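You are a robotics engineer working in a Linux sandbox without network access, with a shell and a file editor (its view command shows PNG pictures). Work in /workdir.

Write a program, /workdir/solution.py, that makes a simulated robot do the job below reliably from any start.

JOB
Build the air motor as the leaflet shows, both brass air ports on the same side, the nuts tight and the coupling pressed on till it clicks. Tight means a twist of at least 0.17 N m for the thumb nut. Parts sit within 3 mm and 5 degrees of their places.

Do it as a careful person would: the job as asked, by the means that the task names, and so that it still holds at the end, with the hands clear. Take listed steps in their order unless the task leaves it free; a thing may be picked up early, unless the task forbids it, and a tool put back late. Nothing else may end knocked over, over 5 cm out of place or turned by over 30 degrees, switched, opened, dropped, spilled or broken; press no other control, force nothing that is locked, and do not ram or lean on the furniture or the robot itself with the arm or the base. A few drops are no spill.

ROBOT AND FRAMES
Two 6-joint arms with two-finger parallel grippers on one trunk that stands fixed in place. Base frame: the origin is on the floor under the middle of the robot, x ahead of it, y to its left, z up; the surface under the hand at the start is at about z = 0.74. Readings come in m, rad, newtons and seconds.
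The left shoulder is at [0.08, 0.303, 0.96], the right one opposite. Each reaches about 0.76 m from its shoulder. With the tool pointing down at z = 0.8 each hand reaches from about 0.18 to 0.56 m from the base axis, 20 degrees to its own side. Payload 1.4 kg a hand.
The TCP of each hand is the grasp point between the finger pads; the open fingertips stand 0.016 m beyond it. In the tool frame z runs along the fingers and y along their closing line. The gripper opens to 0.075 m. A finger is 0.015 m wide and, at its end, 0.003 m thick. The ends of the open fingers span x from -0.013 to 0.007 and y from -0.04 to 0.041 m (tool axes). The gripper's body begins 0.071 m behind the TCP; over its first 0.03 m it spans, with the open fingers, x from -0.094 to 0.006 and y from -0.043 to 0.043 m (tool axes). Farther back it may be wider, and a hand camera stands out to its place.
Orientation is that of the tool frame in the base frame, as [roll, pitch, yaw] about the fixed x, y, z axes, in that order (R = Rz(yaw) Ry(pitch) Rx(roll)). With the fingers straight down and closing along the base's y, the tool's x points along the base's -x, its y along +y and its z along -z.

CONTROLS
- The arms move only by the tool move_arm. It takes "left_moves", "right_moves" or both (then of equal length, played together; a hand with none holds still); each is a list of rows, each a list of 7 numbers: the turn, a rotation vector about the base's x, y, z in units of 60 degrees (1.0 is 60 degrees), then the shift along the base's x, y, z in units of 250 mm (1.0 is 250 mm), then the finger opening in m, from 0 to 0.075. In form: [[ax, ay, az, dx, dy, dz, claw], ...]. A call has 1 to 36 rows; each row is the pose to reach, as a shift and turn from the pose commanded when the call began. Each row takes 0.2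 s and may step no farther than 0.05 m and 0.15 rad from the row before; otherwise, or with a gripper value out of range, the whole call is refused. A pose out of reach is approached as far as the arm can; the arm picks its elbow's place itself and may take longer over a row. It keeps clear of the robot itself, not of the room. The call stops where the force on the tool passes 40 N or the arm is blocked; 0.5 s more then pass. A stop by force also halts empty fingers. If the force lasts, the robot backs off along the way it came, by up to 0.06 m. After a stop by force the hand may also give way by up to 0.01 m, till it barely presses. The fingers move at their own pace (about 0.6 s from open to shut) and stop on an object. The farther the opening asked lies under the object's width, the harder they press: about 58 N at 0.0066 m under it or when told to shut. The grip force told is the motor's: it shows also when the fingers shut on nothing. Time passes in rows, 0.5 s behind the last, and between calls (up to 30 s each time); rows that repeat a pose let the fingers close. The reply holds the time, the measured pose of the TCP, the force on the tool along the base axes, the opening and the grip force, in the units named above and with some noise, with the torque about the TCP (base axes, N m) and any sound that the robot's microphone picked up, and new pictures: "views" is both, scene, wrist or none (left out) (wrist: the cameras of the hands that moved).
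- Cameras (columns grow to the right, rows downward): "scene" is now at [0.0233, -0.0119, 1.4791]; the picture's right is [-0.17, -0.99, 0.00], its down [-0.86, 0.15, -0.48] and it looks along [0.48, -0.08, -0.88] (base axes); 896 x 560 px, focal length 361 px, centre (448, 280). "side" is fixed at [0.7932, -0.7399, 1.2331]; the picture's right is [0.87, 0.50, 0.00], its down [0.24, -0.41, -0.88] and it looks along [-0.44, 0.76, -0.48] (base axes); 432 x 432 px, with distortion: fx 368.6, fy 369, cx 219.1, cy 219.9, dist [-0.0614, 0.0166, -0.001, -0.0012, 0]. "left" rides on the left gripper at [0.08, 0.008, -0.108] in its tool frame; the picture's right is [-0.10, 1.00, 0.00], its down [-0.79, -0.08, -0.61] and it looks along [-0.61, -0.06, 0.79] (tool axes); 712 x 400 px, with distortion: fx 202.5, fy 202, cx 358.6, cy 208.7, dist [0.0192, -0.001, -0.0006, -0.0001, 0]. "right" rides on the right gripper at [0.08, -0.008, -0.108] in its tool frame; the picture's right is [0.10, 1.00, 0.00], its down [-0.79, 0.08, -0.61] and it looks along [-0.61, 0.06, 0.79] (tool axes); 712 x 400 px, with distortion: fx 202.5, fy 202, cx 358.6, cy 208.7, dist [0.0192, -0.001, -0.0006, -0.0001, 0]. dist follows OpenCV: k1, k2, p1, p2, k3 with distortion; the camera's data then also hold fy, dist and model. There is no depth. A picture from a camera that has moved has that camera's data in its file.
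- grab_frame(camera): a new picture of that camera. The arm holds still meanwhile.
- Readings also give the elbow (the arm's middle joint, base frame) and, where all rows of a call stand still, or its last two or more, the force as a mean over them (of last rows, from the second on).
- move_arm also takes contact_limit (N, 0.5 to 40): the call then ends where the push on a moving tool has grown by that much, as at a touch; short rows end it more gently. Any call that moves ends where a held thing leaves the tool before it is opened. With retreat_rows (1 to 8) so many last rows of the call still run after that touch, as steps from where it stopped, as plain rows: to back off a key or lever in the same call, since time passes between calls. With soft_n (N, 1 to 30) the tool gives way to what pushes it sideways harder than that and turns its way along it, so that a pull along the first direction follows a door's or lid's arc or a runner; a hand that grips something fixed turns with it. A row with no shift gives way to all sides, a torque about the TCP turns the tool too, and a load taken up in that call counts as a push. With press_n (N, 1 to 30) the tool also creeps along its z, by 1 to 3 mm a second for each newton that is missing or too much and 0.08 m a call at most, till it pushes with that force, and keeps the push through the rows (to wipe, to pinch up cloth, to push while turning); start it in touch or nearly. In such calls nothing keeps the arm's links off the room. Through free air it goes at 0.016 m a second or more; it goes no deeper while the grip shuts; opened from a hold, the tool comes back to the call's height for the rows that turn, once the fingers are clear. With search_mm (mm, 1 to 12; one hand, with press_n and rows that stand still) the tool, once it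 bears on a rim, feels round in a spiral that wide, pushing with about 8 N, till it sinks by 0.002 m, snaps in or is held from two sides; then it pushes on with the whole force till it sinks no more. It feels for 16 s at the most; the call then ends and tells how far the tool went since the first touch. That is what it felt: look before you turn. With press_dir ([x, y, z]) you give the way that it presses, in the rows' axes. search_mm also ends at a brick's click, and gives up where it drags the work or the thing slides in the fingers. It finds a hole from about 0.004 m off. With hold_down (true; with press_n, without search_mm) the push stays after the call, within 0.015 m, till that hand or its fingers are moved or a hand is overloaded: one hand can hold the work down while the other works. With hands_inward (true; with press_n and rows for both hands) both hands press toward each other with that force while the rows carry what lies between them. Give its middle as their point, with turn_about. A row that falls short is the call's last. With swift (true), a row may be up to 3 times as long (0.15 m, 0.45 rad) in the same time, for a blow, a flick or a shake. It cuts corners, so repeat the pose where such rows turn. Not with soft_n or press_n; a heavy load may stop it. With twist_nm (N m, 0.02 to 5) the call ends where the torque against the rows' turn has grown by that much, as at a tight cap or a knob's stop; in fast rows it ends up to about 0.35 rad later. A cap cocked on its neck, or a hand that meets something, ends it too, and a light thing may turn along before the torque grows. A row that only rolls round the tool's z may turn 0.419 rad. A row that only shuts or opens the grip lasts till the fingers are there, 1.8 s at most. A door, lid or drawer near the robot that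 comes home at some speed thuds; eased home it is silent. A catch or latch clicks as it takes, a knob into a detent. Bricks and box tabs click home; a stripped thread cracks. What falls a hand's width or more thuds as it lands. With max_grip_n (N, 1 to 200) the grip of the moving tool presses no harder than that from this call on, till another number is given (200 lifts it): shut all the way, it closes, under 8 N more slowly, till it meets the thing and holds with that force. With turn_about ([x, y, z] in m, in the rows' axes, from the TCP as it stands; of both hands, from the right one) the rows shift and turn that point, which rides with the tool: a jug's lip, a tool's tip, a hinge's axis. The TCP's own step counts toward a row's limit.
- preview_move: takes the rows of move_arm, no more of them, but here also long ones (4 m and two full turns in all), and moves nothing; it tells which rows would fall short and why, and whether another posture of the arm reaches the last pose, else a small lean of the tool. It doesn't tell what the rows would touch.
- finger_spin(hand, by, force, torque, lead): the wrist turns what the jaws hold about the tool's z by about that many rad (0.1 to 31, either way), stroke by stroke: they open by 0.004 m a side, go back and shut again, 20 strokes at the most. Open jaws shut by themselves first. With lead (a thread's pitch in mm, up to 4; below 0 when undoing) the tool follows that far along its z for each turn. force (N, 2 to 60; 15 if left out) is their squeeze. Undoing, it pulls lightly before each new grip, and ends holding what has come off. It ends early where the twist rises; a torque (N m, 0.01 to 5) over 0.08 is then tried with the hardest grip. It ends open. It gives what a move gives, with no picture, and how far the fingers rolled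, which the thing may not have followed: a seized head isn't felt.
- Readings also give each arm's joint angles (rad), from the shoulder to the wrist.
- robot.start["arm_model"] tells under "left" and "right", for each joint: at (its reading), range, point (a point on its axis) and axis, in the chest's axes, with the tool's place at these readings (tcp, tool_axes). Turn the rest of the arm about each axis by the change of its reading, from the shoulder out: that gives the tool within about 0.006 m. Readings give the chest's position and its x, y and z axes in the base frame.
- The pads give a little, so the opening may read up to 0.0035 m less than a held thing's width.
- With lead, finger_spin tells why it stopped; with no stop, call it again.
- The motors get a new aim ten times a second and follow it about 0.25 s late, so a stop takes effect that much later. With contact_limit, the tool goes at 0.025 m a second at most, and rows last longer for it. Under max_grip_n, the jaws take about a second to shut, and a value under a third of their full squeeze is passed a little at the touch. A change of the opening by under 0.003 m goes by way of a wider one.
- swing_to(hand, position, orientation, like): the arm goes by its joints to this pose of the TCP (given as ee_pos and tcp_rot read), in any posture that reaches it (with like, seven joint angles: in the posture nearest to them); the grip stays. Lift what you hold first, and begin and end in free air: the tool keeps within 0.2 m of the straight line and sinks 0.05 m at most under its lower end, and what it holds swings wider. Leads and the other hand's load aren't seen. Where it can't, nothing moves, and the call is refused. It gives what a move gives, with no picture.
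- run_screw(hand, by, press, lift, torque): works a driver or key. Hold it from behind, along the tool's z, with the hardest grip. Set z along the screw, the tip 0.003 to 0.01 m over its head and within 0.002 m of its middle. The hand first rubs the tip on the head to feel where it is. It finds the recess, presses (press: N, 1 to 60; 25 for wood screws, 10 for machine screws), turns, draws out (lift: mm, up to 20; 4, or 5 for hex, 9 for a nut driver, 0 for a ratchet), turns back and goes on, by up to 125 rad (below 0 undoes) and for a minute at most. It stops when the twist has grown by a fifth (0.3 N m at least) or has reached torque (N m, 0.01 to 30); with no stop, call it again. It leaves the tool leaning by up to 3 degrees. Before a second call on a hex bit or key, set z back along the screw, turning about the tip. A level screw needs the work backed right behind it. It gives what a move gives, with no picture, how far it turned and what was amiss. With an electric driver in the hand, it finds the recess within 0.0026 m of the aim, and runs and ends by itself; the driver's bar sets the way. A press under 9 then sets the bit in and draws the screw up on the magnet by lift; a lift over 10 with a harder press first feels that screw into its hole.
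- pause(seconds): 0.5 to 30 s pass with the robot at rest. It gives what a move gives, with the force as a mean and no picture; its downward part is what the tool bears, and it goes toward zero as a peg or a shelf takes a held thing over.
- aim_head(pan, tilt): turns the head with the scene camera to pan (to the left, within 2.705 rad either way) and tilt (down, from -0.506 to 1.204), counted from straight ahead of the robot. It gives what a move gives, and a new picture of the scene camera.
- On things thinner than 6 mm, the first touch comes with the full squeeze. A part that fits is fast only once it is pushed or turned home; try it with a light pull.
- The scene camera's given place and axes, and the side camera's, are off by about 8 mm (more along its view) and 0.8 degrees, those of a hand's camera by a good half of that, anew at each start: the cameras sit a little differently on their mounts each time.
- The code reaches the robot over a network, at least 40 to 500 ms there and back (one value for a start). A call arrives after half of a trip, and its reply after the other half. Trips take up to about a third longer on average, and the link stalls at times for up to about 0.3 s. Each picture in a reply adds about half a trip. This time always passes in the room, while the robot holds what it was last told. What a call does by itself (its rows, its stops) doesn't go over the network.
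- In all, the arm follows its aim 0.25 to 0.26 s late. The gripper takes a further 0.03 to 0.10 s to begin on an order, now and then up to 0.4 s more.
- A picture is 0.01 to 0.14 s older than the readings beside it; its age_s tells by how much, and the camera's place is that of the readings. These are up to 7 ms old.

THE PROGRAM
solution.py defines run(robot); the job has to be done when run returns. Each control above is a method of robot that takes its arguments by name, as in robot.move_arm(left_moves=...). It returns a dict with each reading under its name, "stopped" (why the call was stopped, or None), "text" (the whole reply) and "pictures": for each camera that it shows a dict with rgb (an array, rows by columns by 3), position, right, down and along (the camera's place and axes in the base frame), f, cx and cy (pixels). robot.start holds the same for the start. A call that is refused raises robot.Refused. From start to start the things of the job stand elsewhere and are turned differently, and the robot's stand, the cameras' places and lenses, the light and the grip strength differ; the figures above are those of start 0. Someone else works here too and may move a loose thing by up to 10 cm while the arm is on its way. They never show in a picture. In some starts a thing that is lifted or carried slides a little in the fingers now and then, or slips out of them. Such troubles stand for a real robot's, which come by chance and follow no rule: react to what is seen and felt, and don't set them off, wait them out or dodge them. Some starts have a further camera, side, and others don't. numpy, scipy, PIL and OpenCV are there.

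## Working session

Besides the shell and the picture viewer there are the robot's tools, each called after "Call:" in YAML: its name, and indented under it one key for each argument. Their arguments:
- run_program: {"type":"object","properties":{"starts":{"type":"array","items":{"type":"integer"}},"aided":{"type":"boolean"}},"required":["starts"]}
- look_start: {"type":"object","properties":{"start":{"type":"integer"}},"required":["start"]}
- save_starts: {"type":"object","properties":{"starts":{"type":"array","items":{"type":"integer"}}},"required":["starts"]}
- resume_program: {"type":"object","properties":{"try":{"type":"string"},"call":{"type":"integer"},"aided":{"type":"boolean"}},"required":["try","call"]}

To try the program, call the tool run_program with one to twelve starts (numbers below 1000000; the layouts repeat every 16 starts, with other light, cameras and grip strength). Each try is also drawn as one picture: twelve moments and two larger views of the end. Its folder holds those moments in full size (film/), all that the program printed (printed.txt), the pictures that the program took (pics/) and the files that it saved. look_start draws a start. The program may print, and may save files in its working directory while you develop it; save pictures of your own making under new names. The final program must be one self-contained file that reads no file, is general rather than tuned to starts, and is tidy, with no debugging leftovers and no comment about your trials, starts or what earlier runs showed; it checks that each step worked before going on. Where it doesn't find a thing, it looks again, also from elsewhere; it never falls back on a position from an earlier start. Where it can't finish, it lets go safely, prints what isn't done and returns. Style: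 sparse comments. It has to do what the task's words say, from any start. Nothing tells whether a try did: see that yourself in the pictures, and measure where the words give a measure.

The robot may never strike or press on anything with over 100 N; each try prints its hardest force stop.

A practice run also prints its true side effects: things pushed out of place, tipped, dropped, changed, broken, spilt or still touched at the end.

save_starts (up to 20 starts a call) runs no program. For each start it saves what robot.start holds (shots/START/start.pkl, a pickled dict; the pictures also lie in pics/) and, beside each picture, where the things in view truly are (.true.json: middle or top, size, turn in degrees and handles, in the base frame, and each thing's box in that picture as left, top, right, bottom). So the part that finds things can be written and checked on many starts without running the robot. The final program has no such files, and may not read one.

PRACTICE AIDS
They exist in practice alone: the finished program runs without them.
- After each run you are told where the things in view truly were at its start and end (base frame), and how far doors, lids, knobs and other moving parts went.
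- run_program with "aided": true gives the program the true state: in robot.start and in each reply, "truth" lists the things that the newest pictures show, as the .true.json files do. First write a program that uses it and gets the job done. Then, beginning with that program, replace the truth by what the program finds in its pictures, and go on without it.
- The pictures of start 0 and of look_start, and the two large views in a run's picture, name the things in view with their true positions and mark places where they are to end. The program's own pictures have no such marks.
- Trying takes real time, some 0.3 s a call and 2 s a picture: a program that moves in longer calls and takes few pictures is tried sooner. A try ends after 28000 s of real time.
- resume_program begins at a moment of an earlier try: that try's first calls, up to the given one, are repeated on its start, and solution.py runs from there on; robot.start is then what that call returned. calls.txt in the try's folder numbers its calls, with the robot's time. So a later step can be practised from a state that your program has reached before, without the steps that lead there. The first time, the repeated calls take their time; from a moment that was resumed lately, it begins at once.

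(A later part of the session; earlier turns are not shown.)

```bash
cd /workdir; for r in 038_start52 038_start58 033_start20 033_start31 037_start41 037_start45; do echo == $r; grep -v "move\|^ *[0-9]* *m " runs/$r/dev.log | head -26 | cut -c1-200; done; ls runs/038_start52/pics | head -20
```

```text
== 038_start52
   3    6.4   look h 2.1s cyli* 0.96/0.66/0 plat* 0.90/0.88/0 bear* 0.87/0.58/0 bear* 0.86/0.57/0 base* 0.90/0.68/0 nut* 0.90/0.70/0 coup* 0.91/0.56/0 nut* 0.85/0.76/0 roto* 0.89/0.27/0 vane* 0.81/0.3
   5   18.7   look l 1.0s cyli* 0.46/0.83/8 plat 0.84/0.84/42 nut 0.88/0.83/3 roto 0.73/0.31/4 coup 0.87/0.62/5  | dcyl [30.2, 3.0, 9.3, 7.0, -4.5, -0.8] Ecy[0.4, 1.0, -0.0] z0-40 y-0
   8   27.4   look r 4.3s plat 0.89/0.93/1 nut* 0.88/0.85/0 base 0.90/0.44/1 bear 0.82/0.24/1 bear 0.81/0.27/2 vane 0.88/0.35/5  | dnut [0.4, -3.5, -7.3, -1.8, 1.1, 2.1] Enu[-0.3, -1.4, -0.0] z0-26
  10   31.3   look r 3.9s plat 0.82/0.78/1 bear 0.83/0.39/3 bear 0.79/0.27/1 base 0.86/0.49/2 vane* 0.48/0.37/1 bear 0.85/0.45/5  | dvan [-1.1, 0.8, 0.3, -0.1, -0.1, 0.2] 
  10   31.3   look r 3.9s vane* 0.84/0.74/1 vane* 0.93/0.66/1 vane* 0.93/0.59/1 vane* 0.95/0.59/1  | dvan [-0.6, -0.0, -0.0, -0.2, -0.5, -0.1] Eva[-0.0, -0.8, 0.3] z6-45 y-0 Eva[0.2, -0.5, 0.4] z6-45 
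  12   37.5   look r 6.7s plat 0.89/0.91/0 nut* 0.83/0.84/1 bear 0.77/0.16/0 cyli 0.88/0.68/1 bear 0.78/0.17/0 base 0.87/0.43/0  | dnut [-1.2, 0.3, 0.9, 0.3, 0.2, -0.1] Enu[-0.4, 0.1, -0.0] z0-26
  15   48.2   look l 5.6s base* 0.75/0.68/5 plat 0.74/0.88/2 nut 0.90/0.81/10 vane 0.74/0.33/4 vane 0.90/0.62/0 vane 0.88/0.52/0  | dbas [4.0, -4.1, -1.6, -0.1, 0.1, -0.0] Eba[1.6, -0.2, -0.0] z0-82 y
  17   52.4   look l 4.5s bear 0.72/0.56/1 bear 0.69/0.50/2 base 0.89/0.45/4 plat 0.82/0.96/2 bear* 0.86/0.42/1 vane 0.84/0.61/0  | dbea [-1.9, 1.6, -0.3, 0.1, 0.1, 0.1] 
  17   52.4   look l 1.8s bear* 0.86/0.42/0  | dbea [-0.0, -0.0, 0.1, 0.0, -0.0, 0.1] 
  19   57.1   look l 5.0s bear 0.76/0.50/0 bear 0.68/0.49/1 plat 0.79/0.96/2 base 0.86/0.46/1 bear 0.84/0.61/1 
  19   57.1   look l 1.7s bear* 0.71/0.49/1  | dbea [0.3, -0.1, -0.8, -2.0, 3.0, -0.0] Ebe[1.5, 0.4, -0.9] z26-34
  21   62.0   look l 3.3s bear 0.74/0.46/1 bear 0.80/0.49/1 roto 0.85/0.21/2 coup 0.89/0.63/0 bear 0.79/0.30/4 
  21   62.0   look l 1.1s bear* 0.77/0.45/0  | dbea [0.1, -0.3, 0.1, -3.7, -0.5, 0.0] Ebe[0.8, 0.1, -0.6] z26-34
  21   62.0   bearing [525.9, 144.9, 765.4] yaw 0.0 lean 3.7
  23   68.0   look l 3.3s bear 0.73/0.51/2 bear 0.67/0.46/1 base 0.88/0.44/2 plat 0.85/0.96/0 bear 0.85/0.42/1 
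  23   68.0   look l 1.1s bear* 0.77/0.53/1  | dbea [-0.1, -0.1, -0.6, -1.2, 4.9, 0.0] Ebe[1.7, -0.4, -0.9] z26-34
  25   72.8   look l 3.5s bear 0.54/0.43/2 bear 0.73/0.45/4 roto 0.79/0.24/1 coup 0.87/0.63/1 bear 0.88/0.20/2 
  25   72.8   look l 1.4s bear* 0.77/0.45/1  | dbea [0.2, -0.5, 0.6, -4.5, -0.3, 0.0] Ebe[1.8, -2.7, 0.2] z26-34
  25   72.8   bearing [526.9, 191.0, 766.2] yaw 0.0 lean 4.5
  25   72.8 CHECKPOINT 25 survey
  25   72.8 STEP placing the base
  25   72.8 PICK base right 1.24 [544.0, 16.3, 760.0] yaw -128.7 lean 141.8 [343.6, -5.6, 760.1] yaw -57.0 lean 142.0
  28   84.1   look r 1.2s cyli 0.90/0.85/0 base* 0.81/0.54/2 bear 0.86/0.45/1 bear 0.80/0.34/0  | dbas [-0.7, -0.3, -0.1, -0.1, -0.0, 0.2] Eba[1.6, -2.1, -0.0] z0-82 y-1
  31   88.1   look r 2.1s base* 0.85/0.39/3 cyli 0.87/0.93/0 roto 0.87/0.37/3 coup 0.85/0.62/1  | dbas [-0.7, 0.5, 0.7, 0.0, 0.0, -0.0] Eba[1.5, -2.0, -0.0] z0-82 y-1
  35   92.3   look r 0.5s cyli 0.86/0.93/1 base* 0.83/0.39/2 roto 0.84/0.36/3 coup 0.79/0.61/1  | dbas [-0.2, -0.2, 0.1, -0.0, 0.1, 0.0] Eba[1.4, -1.9, -0.0] z0-82 y-1
  35   92.3   at grip [1.0, 0.2, 2.6]
== 038_start58
   3    8.9   look h 7.4s cyli* 0.87/0.65/1 plat* 0.85/0.83/0 bear* 0.69/0.58/0 base* 0.87/0.69/1 coup* 0.89/0.43/0 nut* 0.87/0.58/0 roto* 0.77/0.45/0 nut* 0.87/0.58/0 vane* 0.81/0.36/0 bear* 0.86/0.2
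   5   22.2   look l 4.2s cyli* 0.58/0.85/5 bear 0.85/0.43/2 plat 0.87/0.89/3 base 0.93/0.45/2 coup 0.89/0.63/0  | dcyl [15.6, -18.3, -6.0, -2.1, 0.2, 0.8] Ecy[7.9, 4.8, -0.0] z0-40 y0
   8   31.6   look r 1.3s nut* 0.91/0.86/1 nut 0.80/0.74/0 vane 0.91/0.22/3 vane 0.85/0.51/1 vane 0.95/0.01/0 vane 0.88/0.34/0  | dnut [-15.0, -5.6, -15.2, 0.1, 4.4, 1.0] Enu[2.6, 0.6, -0.0] z0-26
  11   41.6   look l 1.2s base* 0.83/0.63/3 plat 0.79/0.95/1 nut 0.90/0.86/0 nut 0.91/0.60/0 vane 0.90/0.34/5 vane 0.92/0.61/0  | dbas [-0.7, 0.2, 0.6, -0.0, -0.2, -0.1] Eba[4.5, 2.2, -0.0] z0-82 y-0
  13   47.0   look l 0.7s nut 0.87/0.90/0 nut 0.90/0.81/0 vane* 0.61/0.19/1 vane 0.93/0.72/2 vane 0.89/0.69/1 vane 0.87/0.56/0  | dvan [-0.7, 1.2, -1.4, 0.1, -0.0, 0.1] 
  13   47.0   look l 0.4s vane* 0.94/0.72/0 vane* 0.89/0.69/0 vane* 0.87/0.57/0 vane* 0.93/0.40/0  | dvan [-0.1, -0.0, -0.0, 0.1, -0.1, -0.0] Eva[5.8, -0.7, 0.5] z6-45 y-1 Eva[5.9, -0.0, 0.5] z6-45 y-
  15   52.1   look l 1.9s plat 0.88/0.95/1 roto* 0.69/0.30/2 nut 0.88/0.70/1 coup 0.86/0.23/2 vane 0.88/0.49/0 vane 0.85/0.39/0  | drot [0.7, 1.4, -0.1, -0.0, -0.0, 1.4] Ero[8.2, 2.2, -0.6] z0-77 y-1
  17   57.0   look l 0.6s plat 0.90/0.90/0 bear 0.82/0.45/1 coup 0.90/0.66/0 roto 0.83/0.33/1 bear* 0.83/0.34/2  | dbea [-0.5, 0.2, 0.2, 0.0, 0.0, 0.3] 
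  17   57.0   look l 0.7s bear* 0.83/0.34/0  | dbea [-0.0, 0.0, 0.1, 0.0, -0.0, 0.1] 
  19   62.0   look l 1.3s plat 0.89/0.91/3 bear 0.76/0.44/1 coup 0.89/0.67/0 roto 0.77/0.31/0 
  19   62.0   look l 0.7s bear* 0.78/0.44/0  | dbea [0.5, -0.2, -0.4, -2.4, 0.7, 0.0] Ebe[9.0, 3.0, -0.7] z26-34
  21   67.3   look l 1.7s bear 0.78/0.43/1 roto 0.69/0.22/1 bear 0.84/0.37/3 
  21   67.3   look l 2.7s bear* 0.78/0.43/0  | dbea [0.1, 0.0, 0.1, 0.0, -1.5, 0.0] Ebe[8.3, 2.7, 0.1] z26-34
  21   67.3   bearing [418.3, 334.6, 766.1] yaw 0.0 lean 2.1
  23   73.6   look l 1.7s bear 0.83/0.42/0 coup 0.89/0.69/0 plat 0.91/0.93/0 roto 0.80/0.35/0 
  23   73.6   look l 0.9s bear* 0.64/0.45/1  | dbea [-16.4, -7.6, -3.7, -3.0, 3.7, 0.0] Ebe[9.0, 3.5, 0.1] z16-24
  25   79.2   look l 0.8s bear 0.53/0.43/1 bear 0.78/0.46/1 bear 0.86/0.16/1 
  25   79.2   look l 1.1s bear* 0.80/0.46/0  | dbea [0.2, -0.2, 0.1, -0.8, -3.3, 0.0] Ebe[9.4, 3.2, -0.2] z16-24
  25   79.2   bearing [363.4, 391.9, 755.8] yaw 0.1 lean 3.7
  25   79.2 CHECKPOINT 25 survey
  25   79.2 STEP placing the base
  25   79.2 PICK base left 0.59 [421.1, 8.8, 761.0] yaw -151.6 lean 179.6 [340.0, 0.0, 761.0] yaw 57.0 lean 180.0
  27   85.8   look l 4.0s cyli 0.93/0.93/3 bear 0.86/0.47/0 bear 0.90/0.41/0 base* 0.80/0.76/2  | dbas [-0.5, -0.4, -0.2, -0.1, -0.1, -0.2] Eba[4.7, 1.5, -0.0] z0-82 y-1
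  30   90.8   look l 3.3s bear 0.77/0.35/0 base* 0.66/0.53/3 cyli 0.87/0.94/2 nut 0.91/0.84/2  | dbas [-0.5, -0.3, 0.0, -0.0, -0.1, 0.1] Eba[4.5, 1.6, -0.0] z0-82 y-1
  34   96.4   look l 1.7s bear 0.83/0.32/4 base* 0.72/0.50/3 nut 0.90/0.85/2 coup 0.80/0.65/0  | dbas [-0.0, -0.3, 0.1, -0.0, 0.1, -0.1] Eba[4.5, 1.3, -0.0] z0-82 y-1
  34   96.4   at grip [-0.9, 0.4, -1.4]
== 033_start20
   3    6.2   look h 2.0s cyli* 0.91/0.72/1 plat* 0.88/0.86/0 bear* 0.79/0.56/0 bear* 0.78/0.65/8 base* 0.79/0.73/0 nut* 0.76/0.67/0 coup* 0.85/0.43/0 nut* 0.85/0.75/0 roto* 0.83/0.49/1 vane* 0.86/0.3
   5   14.0   look l 0.7s cyli* 0.64/0.92/7 plat 0.82/0.87/2 bear 0.71/0.36/5 base 0.79/0.41/11 nut 0.84/0.87/10 nut 0.78/0.63/0  | dcyl [17.1, -2.5, 18.0, 6.8, -4.6, -0.6] Ecy[1.8, -5.1, -0.1] z0-40 
   8   21.2   look r 1.0s plat 0.85/0.93/2 bear 0.72/0.21/0 nut* 0.85/0.87/3 base 0.85/0.52/1 vane 0.71/0.29/3 bear 0.77/0.38/2  | dnut [-3.4, 3.0, -7.6, -2.3, 1.2, 1.7] Enu[1.2, -6.4, 0.0] z0-26
  10   23.8   look r 0.4s bear 0.74/0.21/1 base 0.83/0.51/1 vane* 0.68/0.37/2 vane 0.88/0.65/2 vane 0.91/0.61/0 vane 0.94/0.59/0  | dvan [-1.2, 0.7, -0.7, 0.1, 0.0, 0.2] 
  10   23.8   look r 0.3s vane* 0.88/0.65/0 vane* 0.91/0.61/0 vane* 0.94/0.59/0 vane* 0.93/0.60/0  | dvan [-0.0, -0.1, 0.0, -0.2, 0.0, -0.2] Eva[2.3, -6.8, 0.5] z6-45 y-0 Eva[2.3, -6.4, 0.5] z6-45 y0
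  12   27.7   look r 0.5s plat 0.88/0.90/1 nut* 0.83/0.87/0 cyli 0.84/0.68/2 base 0.76/0.50/0 vane 0.78/0.29/1  | dnut [1.1, 1.9, 1.8, 0.3, 0.1, 0.2] Enu[1.0, -4.0, -0.0] z0-26
  14   30.8   look r 2.3s plat* 0.76/0.88/3 cyli 0.82/0.89/1 base 0.76/0.43/1 bear 0.69/0.22/0 roto 0.76/0.20/1 vane 0.91/0.66/1  | dpla [-0.9, -1.4, -0.2, -0.0, 0.1, -0.1] Epl[1.8, -4.1, 0.0] z0-14 y
  17   40.5   look l 3.0s base* 0.63/0.65/2 nut 0.79/0.85/5 vane 0.63/0.35/3 vane 0.80/0.57/1 vane 0.76/0.43/1 vane 0.81/0.43/0  | dbas [-0.9, -0.7, -3.4, 0.0, 0.0, 0.3] Eba[1.7, -0.9, -0.0] z0-82 y17
  17   40.5   FLIP base -60.763719615172064
  19   44.0   look l 1.7s bear 0.65/0.46/2 base 0.82/0.43/2 bear* 0.84/0.39/3 vane 0.87/0.54/0 vane 0.86/0.42/0 vane 0.73/0.16/0  | dbea [-1.6, -1.8, -0.0, 0.0, 0.0, -0.2] 
  19   44.0   look l 0.6s bear* 0.84/0.39/1  | dbea [-0.1, -0.1, 0.1, 0.0, -0.0, 0.0] 
  21   47.8   look l 1.1s cyli 0.82/0.92/1 plat 0.85/0.92/1 roto* 0.70/0.23/1 coup 0.81/0.64/0 base 0.83/0.43/1 bear 0.70/0.32/0  | drot [0.9, 0.4, -0.1, 0.1, 0.1, 0.8] Ero[2.7, -1.9, -0.6] z0-77 y-1
  23   51.2   look l 2.3s bear 0.63/0.46/2 base 0.80/0.45/1 bear 0.84/0.38/1 vane 0.88/0.54/0 vane 0.83/0.44/0 
  23   51.2   look l 0.3s bear* 0.65/0.47/1  | dbea [0.6, -0.4, -1.1, -1.4, 3.4, 0.0] Ebe[3.9, -3.6, -1.1] z26-34
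  25   56.0   look l 2.6s bear 0.67/0.47/1 coup 0.83/0.63/2 roto 0.71/0.32/5 bear 0.83/0.35/3 
  25   56.0   look l 1.0s bear* 0.71/0.46/0  | dbea [0.3, 0.2, -0.2, -0.9, 1.5, 0.0] Ebe[3.6, -3.3, -0.8] z26-34
  25   56.0   bearing [528.5, 190.6, 765.2] yaw -0.0 lean 1.7
  27   60.8   look l 1.2s bear 0.61/0.47/1 base 0.85/0.45/2 bear 0.84/0.34/0 vane 0.92/0.64/0 
  27   60.8   look l 0.5s bear* 0.76/0.21/1  | dbea [0.0, 0.0, 0.0, 0.0, 0.0, 0.0] Ebe[18.4, -1.9, -21.7] z26-34
  29   65.5   look l 0.8s bear 0.66/0.45/1 coup 0.81/0.63/1 roto 0.73/0.41/1 bear 0.89/0.44/3 
  29   65.5   look l 0.0s  MISS bearing | dbea [0.0, 0.0, 0.0, 0.0, 0.0, 0.0] Ebe[17.7, -0.9, -21.1] z26-34
  29   65.5 FAILED Traceback (most recent call last):
  File "solution.py", line 2204, in run
    job.done=0; job.survey(); job.choose_site(); checkpoint(job,'survey')
                ~~~~~~~~~~^^
  File "solution.py", line 1425, in survey
== 033_start31
   3    6.4   look h 1.2s cyli* 0.92/0.80/0 plat* 0.91/0.89/0 bear* 0.86/0.40/0 bear* 0.83/0.57/0 base* 0.89/0.75/0 nut* 0.83/0.75/0 roto* 0.74/0.42/0 coup* 0.91/0.52/0 nut* 0.90/0.72/0 vane* 0.78/0.4
   5   13.4   look l 0.5s cyli* 0.85/0.85/4 plat 0.88/0.94/2 roto 0.79/0.28/2 base 0.88/0.42/9 bear 0.77/0.25/2 coup 0.86/0.65/1  | dcyl [-8.7, -14.8, 0.9, -3.6, 0.6, -1.8] Ecy[-3.9, -4.0, -0.0] z0-40
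   7   17.5   look l 0.5s cyli* 0.86/0.88/3 bear 0.84/0.40/1 coup 0.84/0.68/0 bear 0.77/0.07/1 roto 0.83/0.25/0 bear 0.88/0.39/1  | dcyl [-3.4, -0.2, -0.8, -0.3, 1.0, -0.6] Ecy[-3.7, -3.7, -0.0] z0-40
  10   25.7   look r 0.3s nut* 0.90/0.87/2 base 0.86/0.51/1 vane 0.98/0.73/5  | dnut [0.6, 7.1, -7.6, -0.1, 0.6, -2.0] Enu[-0.7, -2.4, -0.0] z0-26
  12   28.1   look r 0.9s base 0.87/0.42/2 bear 0.84/0.31/0 coup 0.91/0.68/2 nut 0.91/0.82/0 bear 0.90/-0.05/1 vane* 0.83/0.19/4  | dvan [-0.4, 1.5, 0.7, 0.1, -0.0, 0.5] 
  12   28.1   look r 0.6s vane* 0.85/0.69/0 vane* 0.95/0.65/0 vane* 0.97/0.65/0 vane* 0.96/0.63/1  | dvan [0.1, 0.4, 0.1, 0.5, 0.1, 0.0] Eva[-0.8, -2.7, 0.5] z6-45 y0 Eva[-1.0, -2.7, 0.5] z6-45 y0
  14   31.2   look r 1.1s plat 0.93/0.91/1 cyli 0.91/0.88/0 nut* 0.89/0.86/0 base 0.92/0.38/2 nut 0.92/0.74/1 bear 0.82/0.13/0  | dnut [0.8, 0.1, 0.1, 0.1, 0.1, -0.1] Enu[-1.1, -3.5, -0.0] z0-26
  17   39.6   look l 0.4s base* 0.69/0.60/4 nut 0.84/0.90/0 nut 0.86/0.68/0 vane 0.61/0.16/0 vane 0.89/0.63/0 vane 0.92/0.63/0  | dbas [-1.1, -0.4, 2.1, -0.3, -0.2, 0.1] Eba[-2.1, -1.7, -0.0] z0-82 y0
  19   43.0   look l 0.8s bear 0.68/0.40/11 bear 0.70/0.43/7 nut 0.86/0.81/2 base 0.87/0.47/0 bear* 0.82/0.26/1  | dbea [-0.0, 0.8, -0.4, 0.1, 0.0, 0.0] 
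  19   43.0   look l 0.3s bear* 0.82/0.26/0  | dbea [-0.0, -0.0, 0.0, 0.0, -0.0, 0.0] 
  21   45.6   look l 0.9s bear 0.75/0.45/1 bear 0.83/0.40/10 base 0.85/0.40/3 nut 0.87/0.75/0 bear 0.86/0.53/0 
  21   45.6   look l 0.6s bear* 0.75/0.45/0  | dbea [0.0, -0.0, -0.4, -1.0, 1.2, 0.0] Ebe[-6.3, 0.7, -0.7] z26-34
  23   49.9   look l 0.4s bear 0.76/0.43/1 bear 0.82/0.13/1 cyli 0.92/0.95/1 roto 0.88/0.24/2 bear 0.76/0.35/2 
  23   49.9   look l 0.2s bear* 0.78/0.44/0  | dbea [-0.1, -0.5, 0.4, -1.6, -2.3, 0.0] Ebe[-6.7, 0.8, -0.1] z26-34
  23   49.9   bearing [518.2, 245.6, 765.9] yaw 0.1 lean 3.3
  25   54.0   look l 2.2s bear 0.65/0.42/2 bear 0.72/0.42/3 bear 0.79/0.22/2 
  25   54.0   look l 0.7s bear* 0.76/0.43/0  | dbea [-0.1, -0.0, -0.1, -0.2, 2.2, 0.0] Ebe[-7.3, 0.8, -0.7] z15-35 t27
  27   58.9   look l 3.1s bear 0.87/0.33/1 roto 0.88/0.21/1 bear 0.82/0.24/2 
  27   58.9   look l 0.6s bear* 0.87/0.33/0  | dbea [-0.1, -0.3, 0.2, -0.4, -0.9, -0.0] Ebe[-7.9, 0.7, -0.2] z15-35 t27
  27   58.9   bearing [519.8, 310.9, 761.3] yaw -2.3 lean 28.1
  27   58.9 CHECKPOINT 27 survey
  27   58.9     cylinder [381.9, 283.9, 740.0] yaw 171.1 lean 0.1 port 46 Ecy[-7.9, -0.6, -0.0] z0-40 y1
  27   58.9     plate [372.4, -11.5, 740.0] yaw -17.7 lean 0.1 port 0 Epl[-4.6, -1.5, 0.0] z0-14 y0
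  27   58.9     nut [600.8, -135.3, 740.0] yaw -0.0 lean 0.0 port 0 Enu[-3.2, 0.7, -0.0] z0-26
  27   58.9     nut [378.5, -81.2, 740.0] yaw 0.0 lean 0.0 port 0 Enu[-3.5, -2.2, -0.0] z0-26
  27   58.9     coupling [456.0, 218.1, 740.1] yaw -0.0 lean 0.0 port 0 Eco[-7.0, 0.1, 0.1] z0-32
== 037_start41
   3    6.7   look h 2.0s cyli* 0.94/0.70/0 plat* 0.88/0.90/0 bear* 0.88/0.54/0 bear* 0.85/0.56/0 base* 0.84/0.62/0 nut* 0.82/0.71/0 coup* 0.90/0.42/0 nut* 0.84/0.66/0 roto* 0.86/0.53/0 vane* 0.81/0.2
   5   16.2   look r 1.6s cyli* 0.93/0.87/7 nut 0.93/0.72/0 coup 0.88/0.63/1 base 0.84/0.42/1 bear 0.74/0.09/1 bear 0.79/0.24/1  | dcyl [-16.9, 2.9, -5.5, -1.0, -0.2, 1.8] Ecy[-4.1, -9.3, -0.0] z0-40 
   7   20.9   look r 1.9s plat* 0.85/0.94/1 base 0.87/0.50/3 vane 0.88/0.30/1 vane 0.96/0.60/0 vane 0.93/0.68/0 vane 0.95/0.51/0  | dpla [0.7, 2.6, 0.3, 0.4, 0.3, 0.2] Epl[-5.5, -9.7, 0.0] z0-14 y-0
   9   25.8   look r 1.5s base 0.90/0.56/1 roto 0.83/0.34/2 vane* 0.76/0.24/3 vane 0.87/0.69/0 vane 0.97/0.61/0 vane 0.92/0.61/1  | dvan [-0.7, 0.8, 0.4, 0.1, 0.0, 0.2] 
   9   25.8   look r 1.1s vane* 0.87/0.68/0 vane* 0.97/0.61/0 vane* 0.92/0.61/0 vane* 0.84/0.68/0  | dvan [-0.0, -0.0, -0.0, -0.0, -0.0, -0.1] Eva[-5.3, -10.7, 0.5] z6-45 y-1 Eva[-4.8, -10.7, 0.6] z6-
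  11   31.2   look r 0.7s nut* 0.85/0.82/0 coup 0.88/0.61/0 bear 0.76/0.18/1 bear 0.81/0.35/0 bear 0.91/0.39/0  | dnut [1.3, -0.0, -0.1, 0.0, -0.1, 0.1] Enu[-4.6, -7.7, -0.0] z0-26
  13   36.9   look r 0.7s base* 0.82/0.58/1 roto 0.84/0.29/1  | dbas [0.9, 0.2, -0.5, 0.0, -0.0, -0.0] Eba[-4.0, -11.4, -0.0] z0-82 y-0
  15   41.2   look r 2.3s base 0.81/0.54/1 nut* 0.90/0.86/2 bear 0.92/0.40/1 coup 0.92/0.67/0 roto 0.85/0.34/1 bear 0.76/0.19/1  | dnut [0.3, -0.7, -0.2, -0.0, 0.0, 0.1] Enu[-1.7, -9.0, -0.0] z0-26
  18   52.6   look l 3.5s roto* 0.61/0.46/2 base 0.84/0.63/5 plat 0.90/0.88/1 vane 0.83/0.32/3 vane 0.89/0.55/0 vane 0.82/0.50/0  | drot [9.3, 6.3, 0.8, -0.2, -2.7, -3.7] Ero[-1.1, -8.0, -0.6] z0-77 y
  20   57.2   look l 1.0s bear 0.74/0.44/1 bear 0.46/0.44/1 nut 0.88/0.83/0 plat 0.91/0.86/0 base 0.81/0.62/1 bear* 0.84/0.33/4  | dbea [-1.7, 1.0, 0.7, 0.1, -0.0, -0.1] 
  20   57.2   look l 0.4s bear* 0.84/0.33/1  | dbea [-0.1, 0.0, 0.2, 0.0, -0.0, -0.0] 
  22   62.1   look l 2.4s bear 0.61/0.44/2 plat 0.89/0.85/1 nut 0.88/0.84/2 roto 0.78/0.51/4 base 0.77/0.63/0 
  22   62.1   look l 0.7s bear* 0.64/0.45/1  | dbea [0.6, -0.6, -1.1, -0.8, 1.2, 0.0] Ebe[0.2, -9.0, -1.3] z26-34
  24   67.8   look l 2.1s bear 0.73/0.44/1 bear 0.68/0.43/0 roto 0.83/0.33/5 bear 0.72/0.33/4 
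  24   67.8   look l 0.8s bear* 0.76/0.44/0  | dbea [0.3, -0.1, -0.1, -2.0, 1.6, -0.0] Ebe[-0.5, -8.4, -0.3] z26-34
  24   67.8   bearing [524.4, 36.5, 765.7] yaw -0.0 lean 2.6
  26   74.4   look l 1.7s bear 0.73/0.42/1 bear 0.54/0.41/0 nut 0.89/0.84/0 roto 0.81/0.47/0 base 0.82/0.60/0 
  26   74.4   look l 0.5s bear* 0.73/0.45/1  | dbea [0.4, -1.2, -0.9, 0.8, 4.4, 0.0] Ebe[2.5, -8.4, -2.9] z16-24
  28   80.0   look l 2.0s bear 0.72/0.47/1 roto 0.68/0.38/6 bear 0.87/0.25/0 
  28   80.0   look l 3.4s bear* 0.75/0.46/0  | dbea [0.3, 0.0, -0.3, -1.1, 0.5, -0.0] Ebe[0.3, -7.3, -1.3] z16-24
  28   80.0   bearing [530.3, 106.6, 754.7] yaw -0.0 lean 1.3
  28   80.0 CHECKPOINT 28 survey
  28   80.0     cylinder [366.7, -194.8, 740.0] yaw -91.1 lean 0.3 port 58 Ecy[-2.9, -7.6, -0.0] z0-40 y-0
  28   80.0     plate [432.7, -425.8, 740.0] yaw 157.9 lean 0.0 port 0 Epl[-4.3, -8.8, 0.0] z0-14 y-0
  28   80.0     nut [462.6, -107.0, 740.0] yaw 0.0 lean 0.0 port 0 Enu[-1.4, -8.0, -0.0] z0-26
  28   80.0     nut [253.5, -299.0, 740.0] yaw 0.0 lean 0.0 port 0 Enu[-3.5, -6.9, -0.0] z0-26
== 037_start45
   3    5.7   look h 2.7s cyli* 0.94/0.67/1 plat* 0.91/0.89/0 bear* 0.89/0.55/0 bear* 0.87/0.44/0 base* 0.89/0.69/0 coup* 0.92/0.42/0 nut* 0.88/0.66/0 nut* 0.94/0.68/0 roto* 0.90/0.42/0 vane* 0.88/0.3
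   5   17.3   look l 1.2s cyli* 0.93/0.88/3 bear 0.70/0.40/1 bear 0.69/0.43/1 base 0.95/0.35/1 nut 0.87/0.66/1 roto 0.84/0.35/0  | dcyl [-3.5, 7.1, -2.3, -0.2, -1.4, 3.3] Ecy[-5.3, -5.6, -0.1] z0-40 y
   8   26.1   look r 0.8s nut* 0.92/0.87/3 nut 0.93/0.86/1 vane 0.96/0.72/1 vane 0.98/0.87/0  | dnut [8.7, 10.6, 4.1, 1.1, -2.9, -0.0] Enu[-2.0, -4.9, -0.0] z0-26
  10   30.3   look r 1.3s base 0.87/0.36/2 nut 0.91/0.85/1 bear 0.70/0.22/1 nut 0.93/0.81/1 bear 0.86/0.04/1 vane* 0.85/0.20/3  | dvan [0.2, 2.2, 0.9, 0.2, -0.2, 0.3] 
  10   30.3   look r 1.1s vane* 0.90/0.71/0 vane* 0.96/0.64/0 vane* 0.96/0.67/0 vane* 0.97/0.66/0  | dvan [-0.1, -0.2, 0.1, -0.3, 0.0, -0.0] Eva[-2.7, -4.3, 0.5] z6-45 y0 Eva[-2.8, -4.0, 0.5] z6-45 y0
  12   35.5   look r 3.2s plat* 0.86/0.82/1 cyli 0.91/0.77/6 coup 0.93/0.65/0 nut 0.89/0.72/3 bear 0.78/0.01/0 nut 0.82/0.66/0  | dpla [1.3, 0.0, 0.9, 0.0, 0.4, -0.3] Epl[-5.2, -2.4, -0.1] z0-14 y-0
  15   45.0   look l 2.4s base* 0.83/0.54/3 nut 0.89/0.76/0 nut 0.89/0.70/0 vane 0.79/0.32/0 vane 0.91/0.66/0 vane 0.95/0.61/0  | dbas [2.4, -0.9, -0.4, 0.2, 0.0, 0.2] Eba[-4.2, -2.3, -0.1] z0-82 y0
  17   50.0   look l 1.2s cyli 0.89/0.92/1 plat 0.94/0.88/5 coup* 0.85/0.63/0 bear 0.73/0.31/2 bear 0.78/0.26/0 roto 0.88/0.36/0  | dcou [0.2, -0.9, 0.5, -0.3, 0.1, 0.0] Eco[-3.7, -1.7, 0.0] z0-32
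  19   54.9   look l 1.1s bear 0.69/0.49/4 bear 0.60/0.43/1 base 0.92/0.46/3 nut 0.88/0.79/0 nut 0.88/0.79/0 bear* 0.89/0.27/4  | dbea [0.6, -0.0, -0.6, -0.1, -0.0, 0.6] 
  19   54.9   look l 1.3s bear* 0.90/0.27/0  | dbea [-0.0, -0.0, 0.0, 0.0, -0.0, 0.1] 
  21   59.2   look l 0.2s roto* 0.77/0.37/2  | drot [-0.6, 0.1, -1.5, 0.0, 0.1, -0.6] Ero[-3.5, -2.2, -0.7] z0-77 y-0
  23   62.7   look l 1.8s bear 0.71/0.47/5 bear 0.57/0.42/4 base 0.90/0.45/8 roto 0.87/0.40/5 nut 0.87/0.77/0 
  23   62.7   look l 1.4s bear* 0.77/0.48/0  | dbea [0.2, 0.2, -0.3, 0.6, 3.7, 0.0] Ebe[-5.5, -1.3, -0.5] z15-35 t27
  25   67.8   look l 1.1s cyli 0.93/0.89/2 bear 0.89/0.35/1 bear 0.71/0.41/0 roto 0.86/0.32/1 bear 0.82/0.27/4 
  25   67.8   look l 0.5s bear* 0.91/0.34/0  | dbea [-0.1, -0.3, 0.2, -0.4, -0.8, 0.0] Ebe[-5.8, -1.8, 0.2] z15-35 t27
  25   67.8   bearing [520.8, 208.4, 761.6] yaw -1.1 lean 27.8
  27   73.3   look l 1.5s bear 0.78/0.48/1 bear 0.58/0.42/0 base 0.92/0.43/1 nut 0.88/0.82/0 roto 0.91/0.37/0 
  27   73.3   look l 0.6s bear* 0.82/0.46/0  | dbea [0.1, -0.7, -0.4, -1.8, 0.8, -0.0] Ebe[-3.1, -1.4, -1.9] z16-24
  29   78.4   look l 0.7s bear 0.77/0.46/1 roto 0.88/0.33/2 bear 0.92/0.13/2 
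  29   78.4   look l 0.8s bear* 0.81/0.45/1  | dbea [-0.4, -0.8, 0.7, -0.1, -1.5, 0.0] Ebe[-4.9, -2.2, 0.2] z16-24
  29   78.4   bearing [516.1, 284.6, 756.2] yaw 0.0 lean 2.5
  29   78.4 CHECKPOINT 29 survey
  29   78.4     cylinder [409.4, 266.9, 739.9] yaw -79.0 lean 0.1 port 145 Ecy[-5.1, -1.4, -0.1] z0-40 y0
  29   78.4     plate [308.8, -153.9, 739.9] yaw 53.9 lean 0.1 port 0 Epl[-6.2, -1.9, -0.1] z0-14 y-0
  29   78.4     nut [582.5, -208.7, 740.0] yaw -0.0 lean 0.0 port 0 Enu[-5.5, -2.7, -0.0] z0-26
  29   78.4     nut [574.7, -115.4, 740.0] yaw -0.0 lean 0.0 port 0 Enu[-5.3, -2.4, -0.0] z0-26
000_left.json
000_left.png
000_right.json
000_right.png
000_scene.json
000_scene.png
000_side.json
000_side.png
004_scene.json
004_scene.png
007_left.json
007_left.png
011_right.json
011_right.png
013_right.json
013_right.png
016_right.json
016_right.png
021_left.json
021_left.png
```

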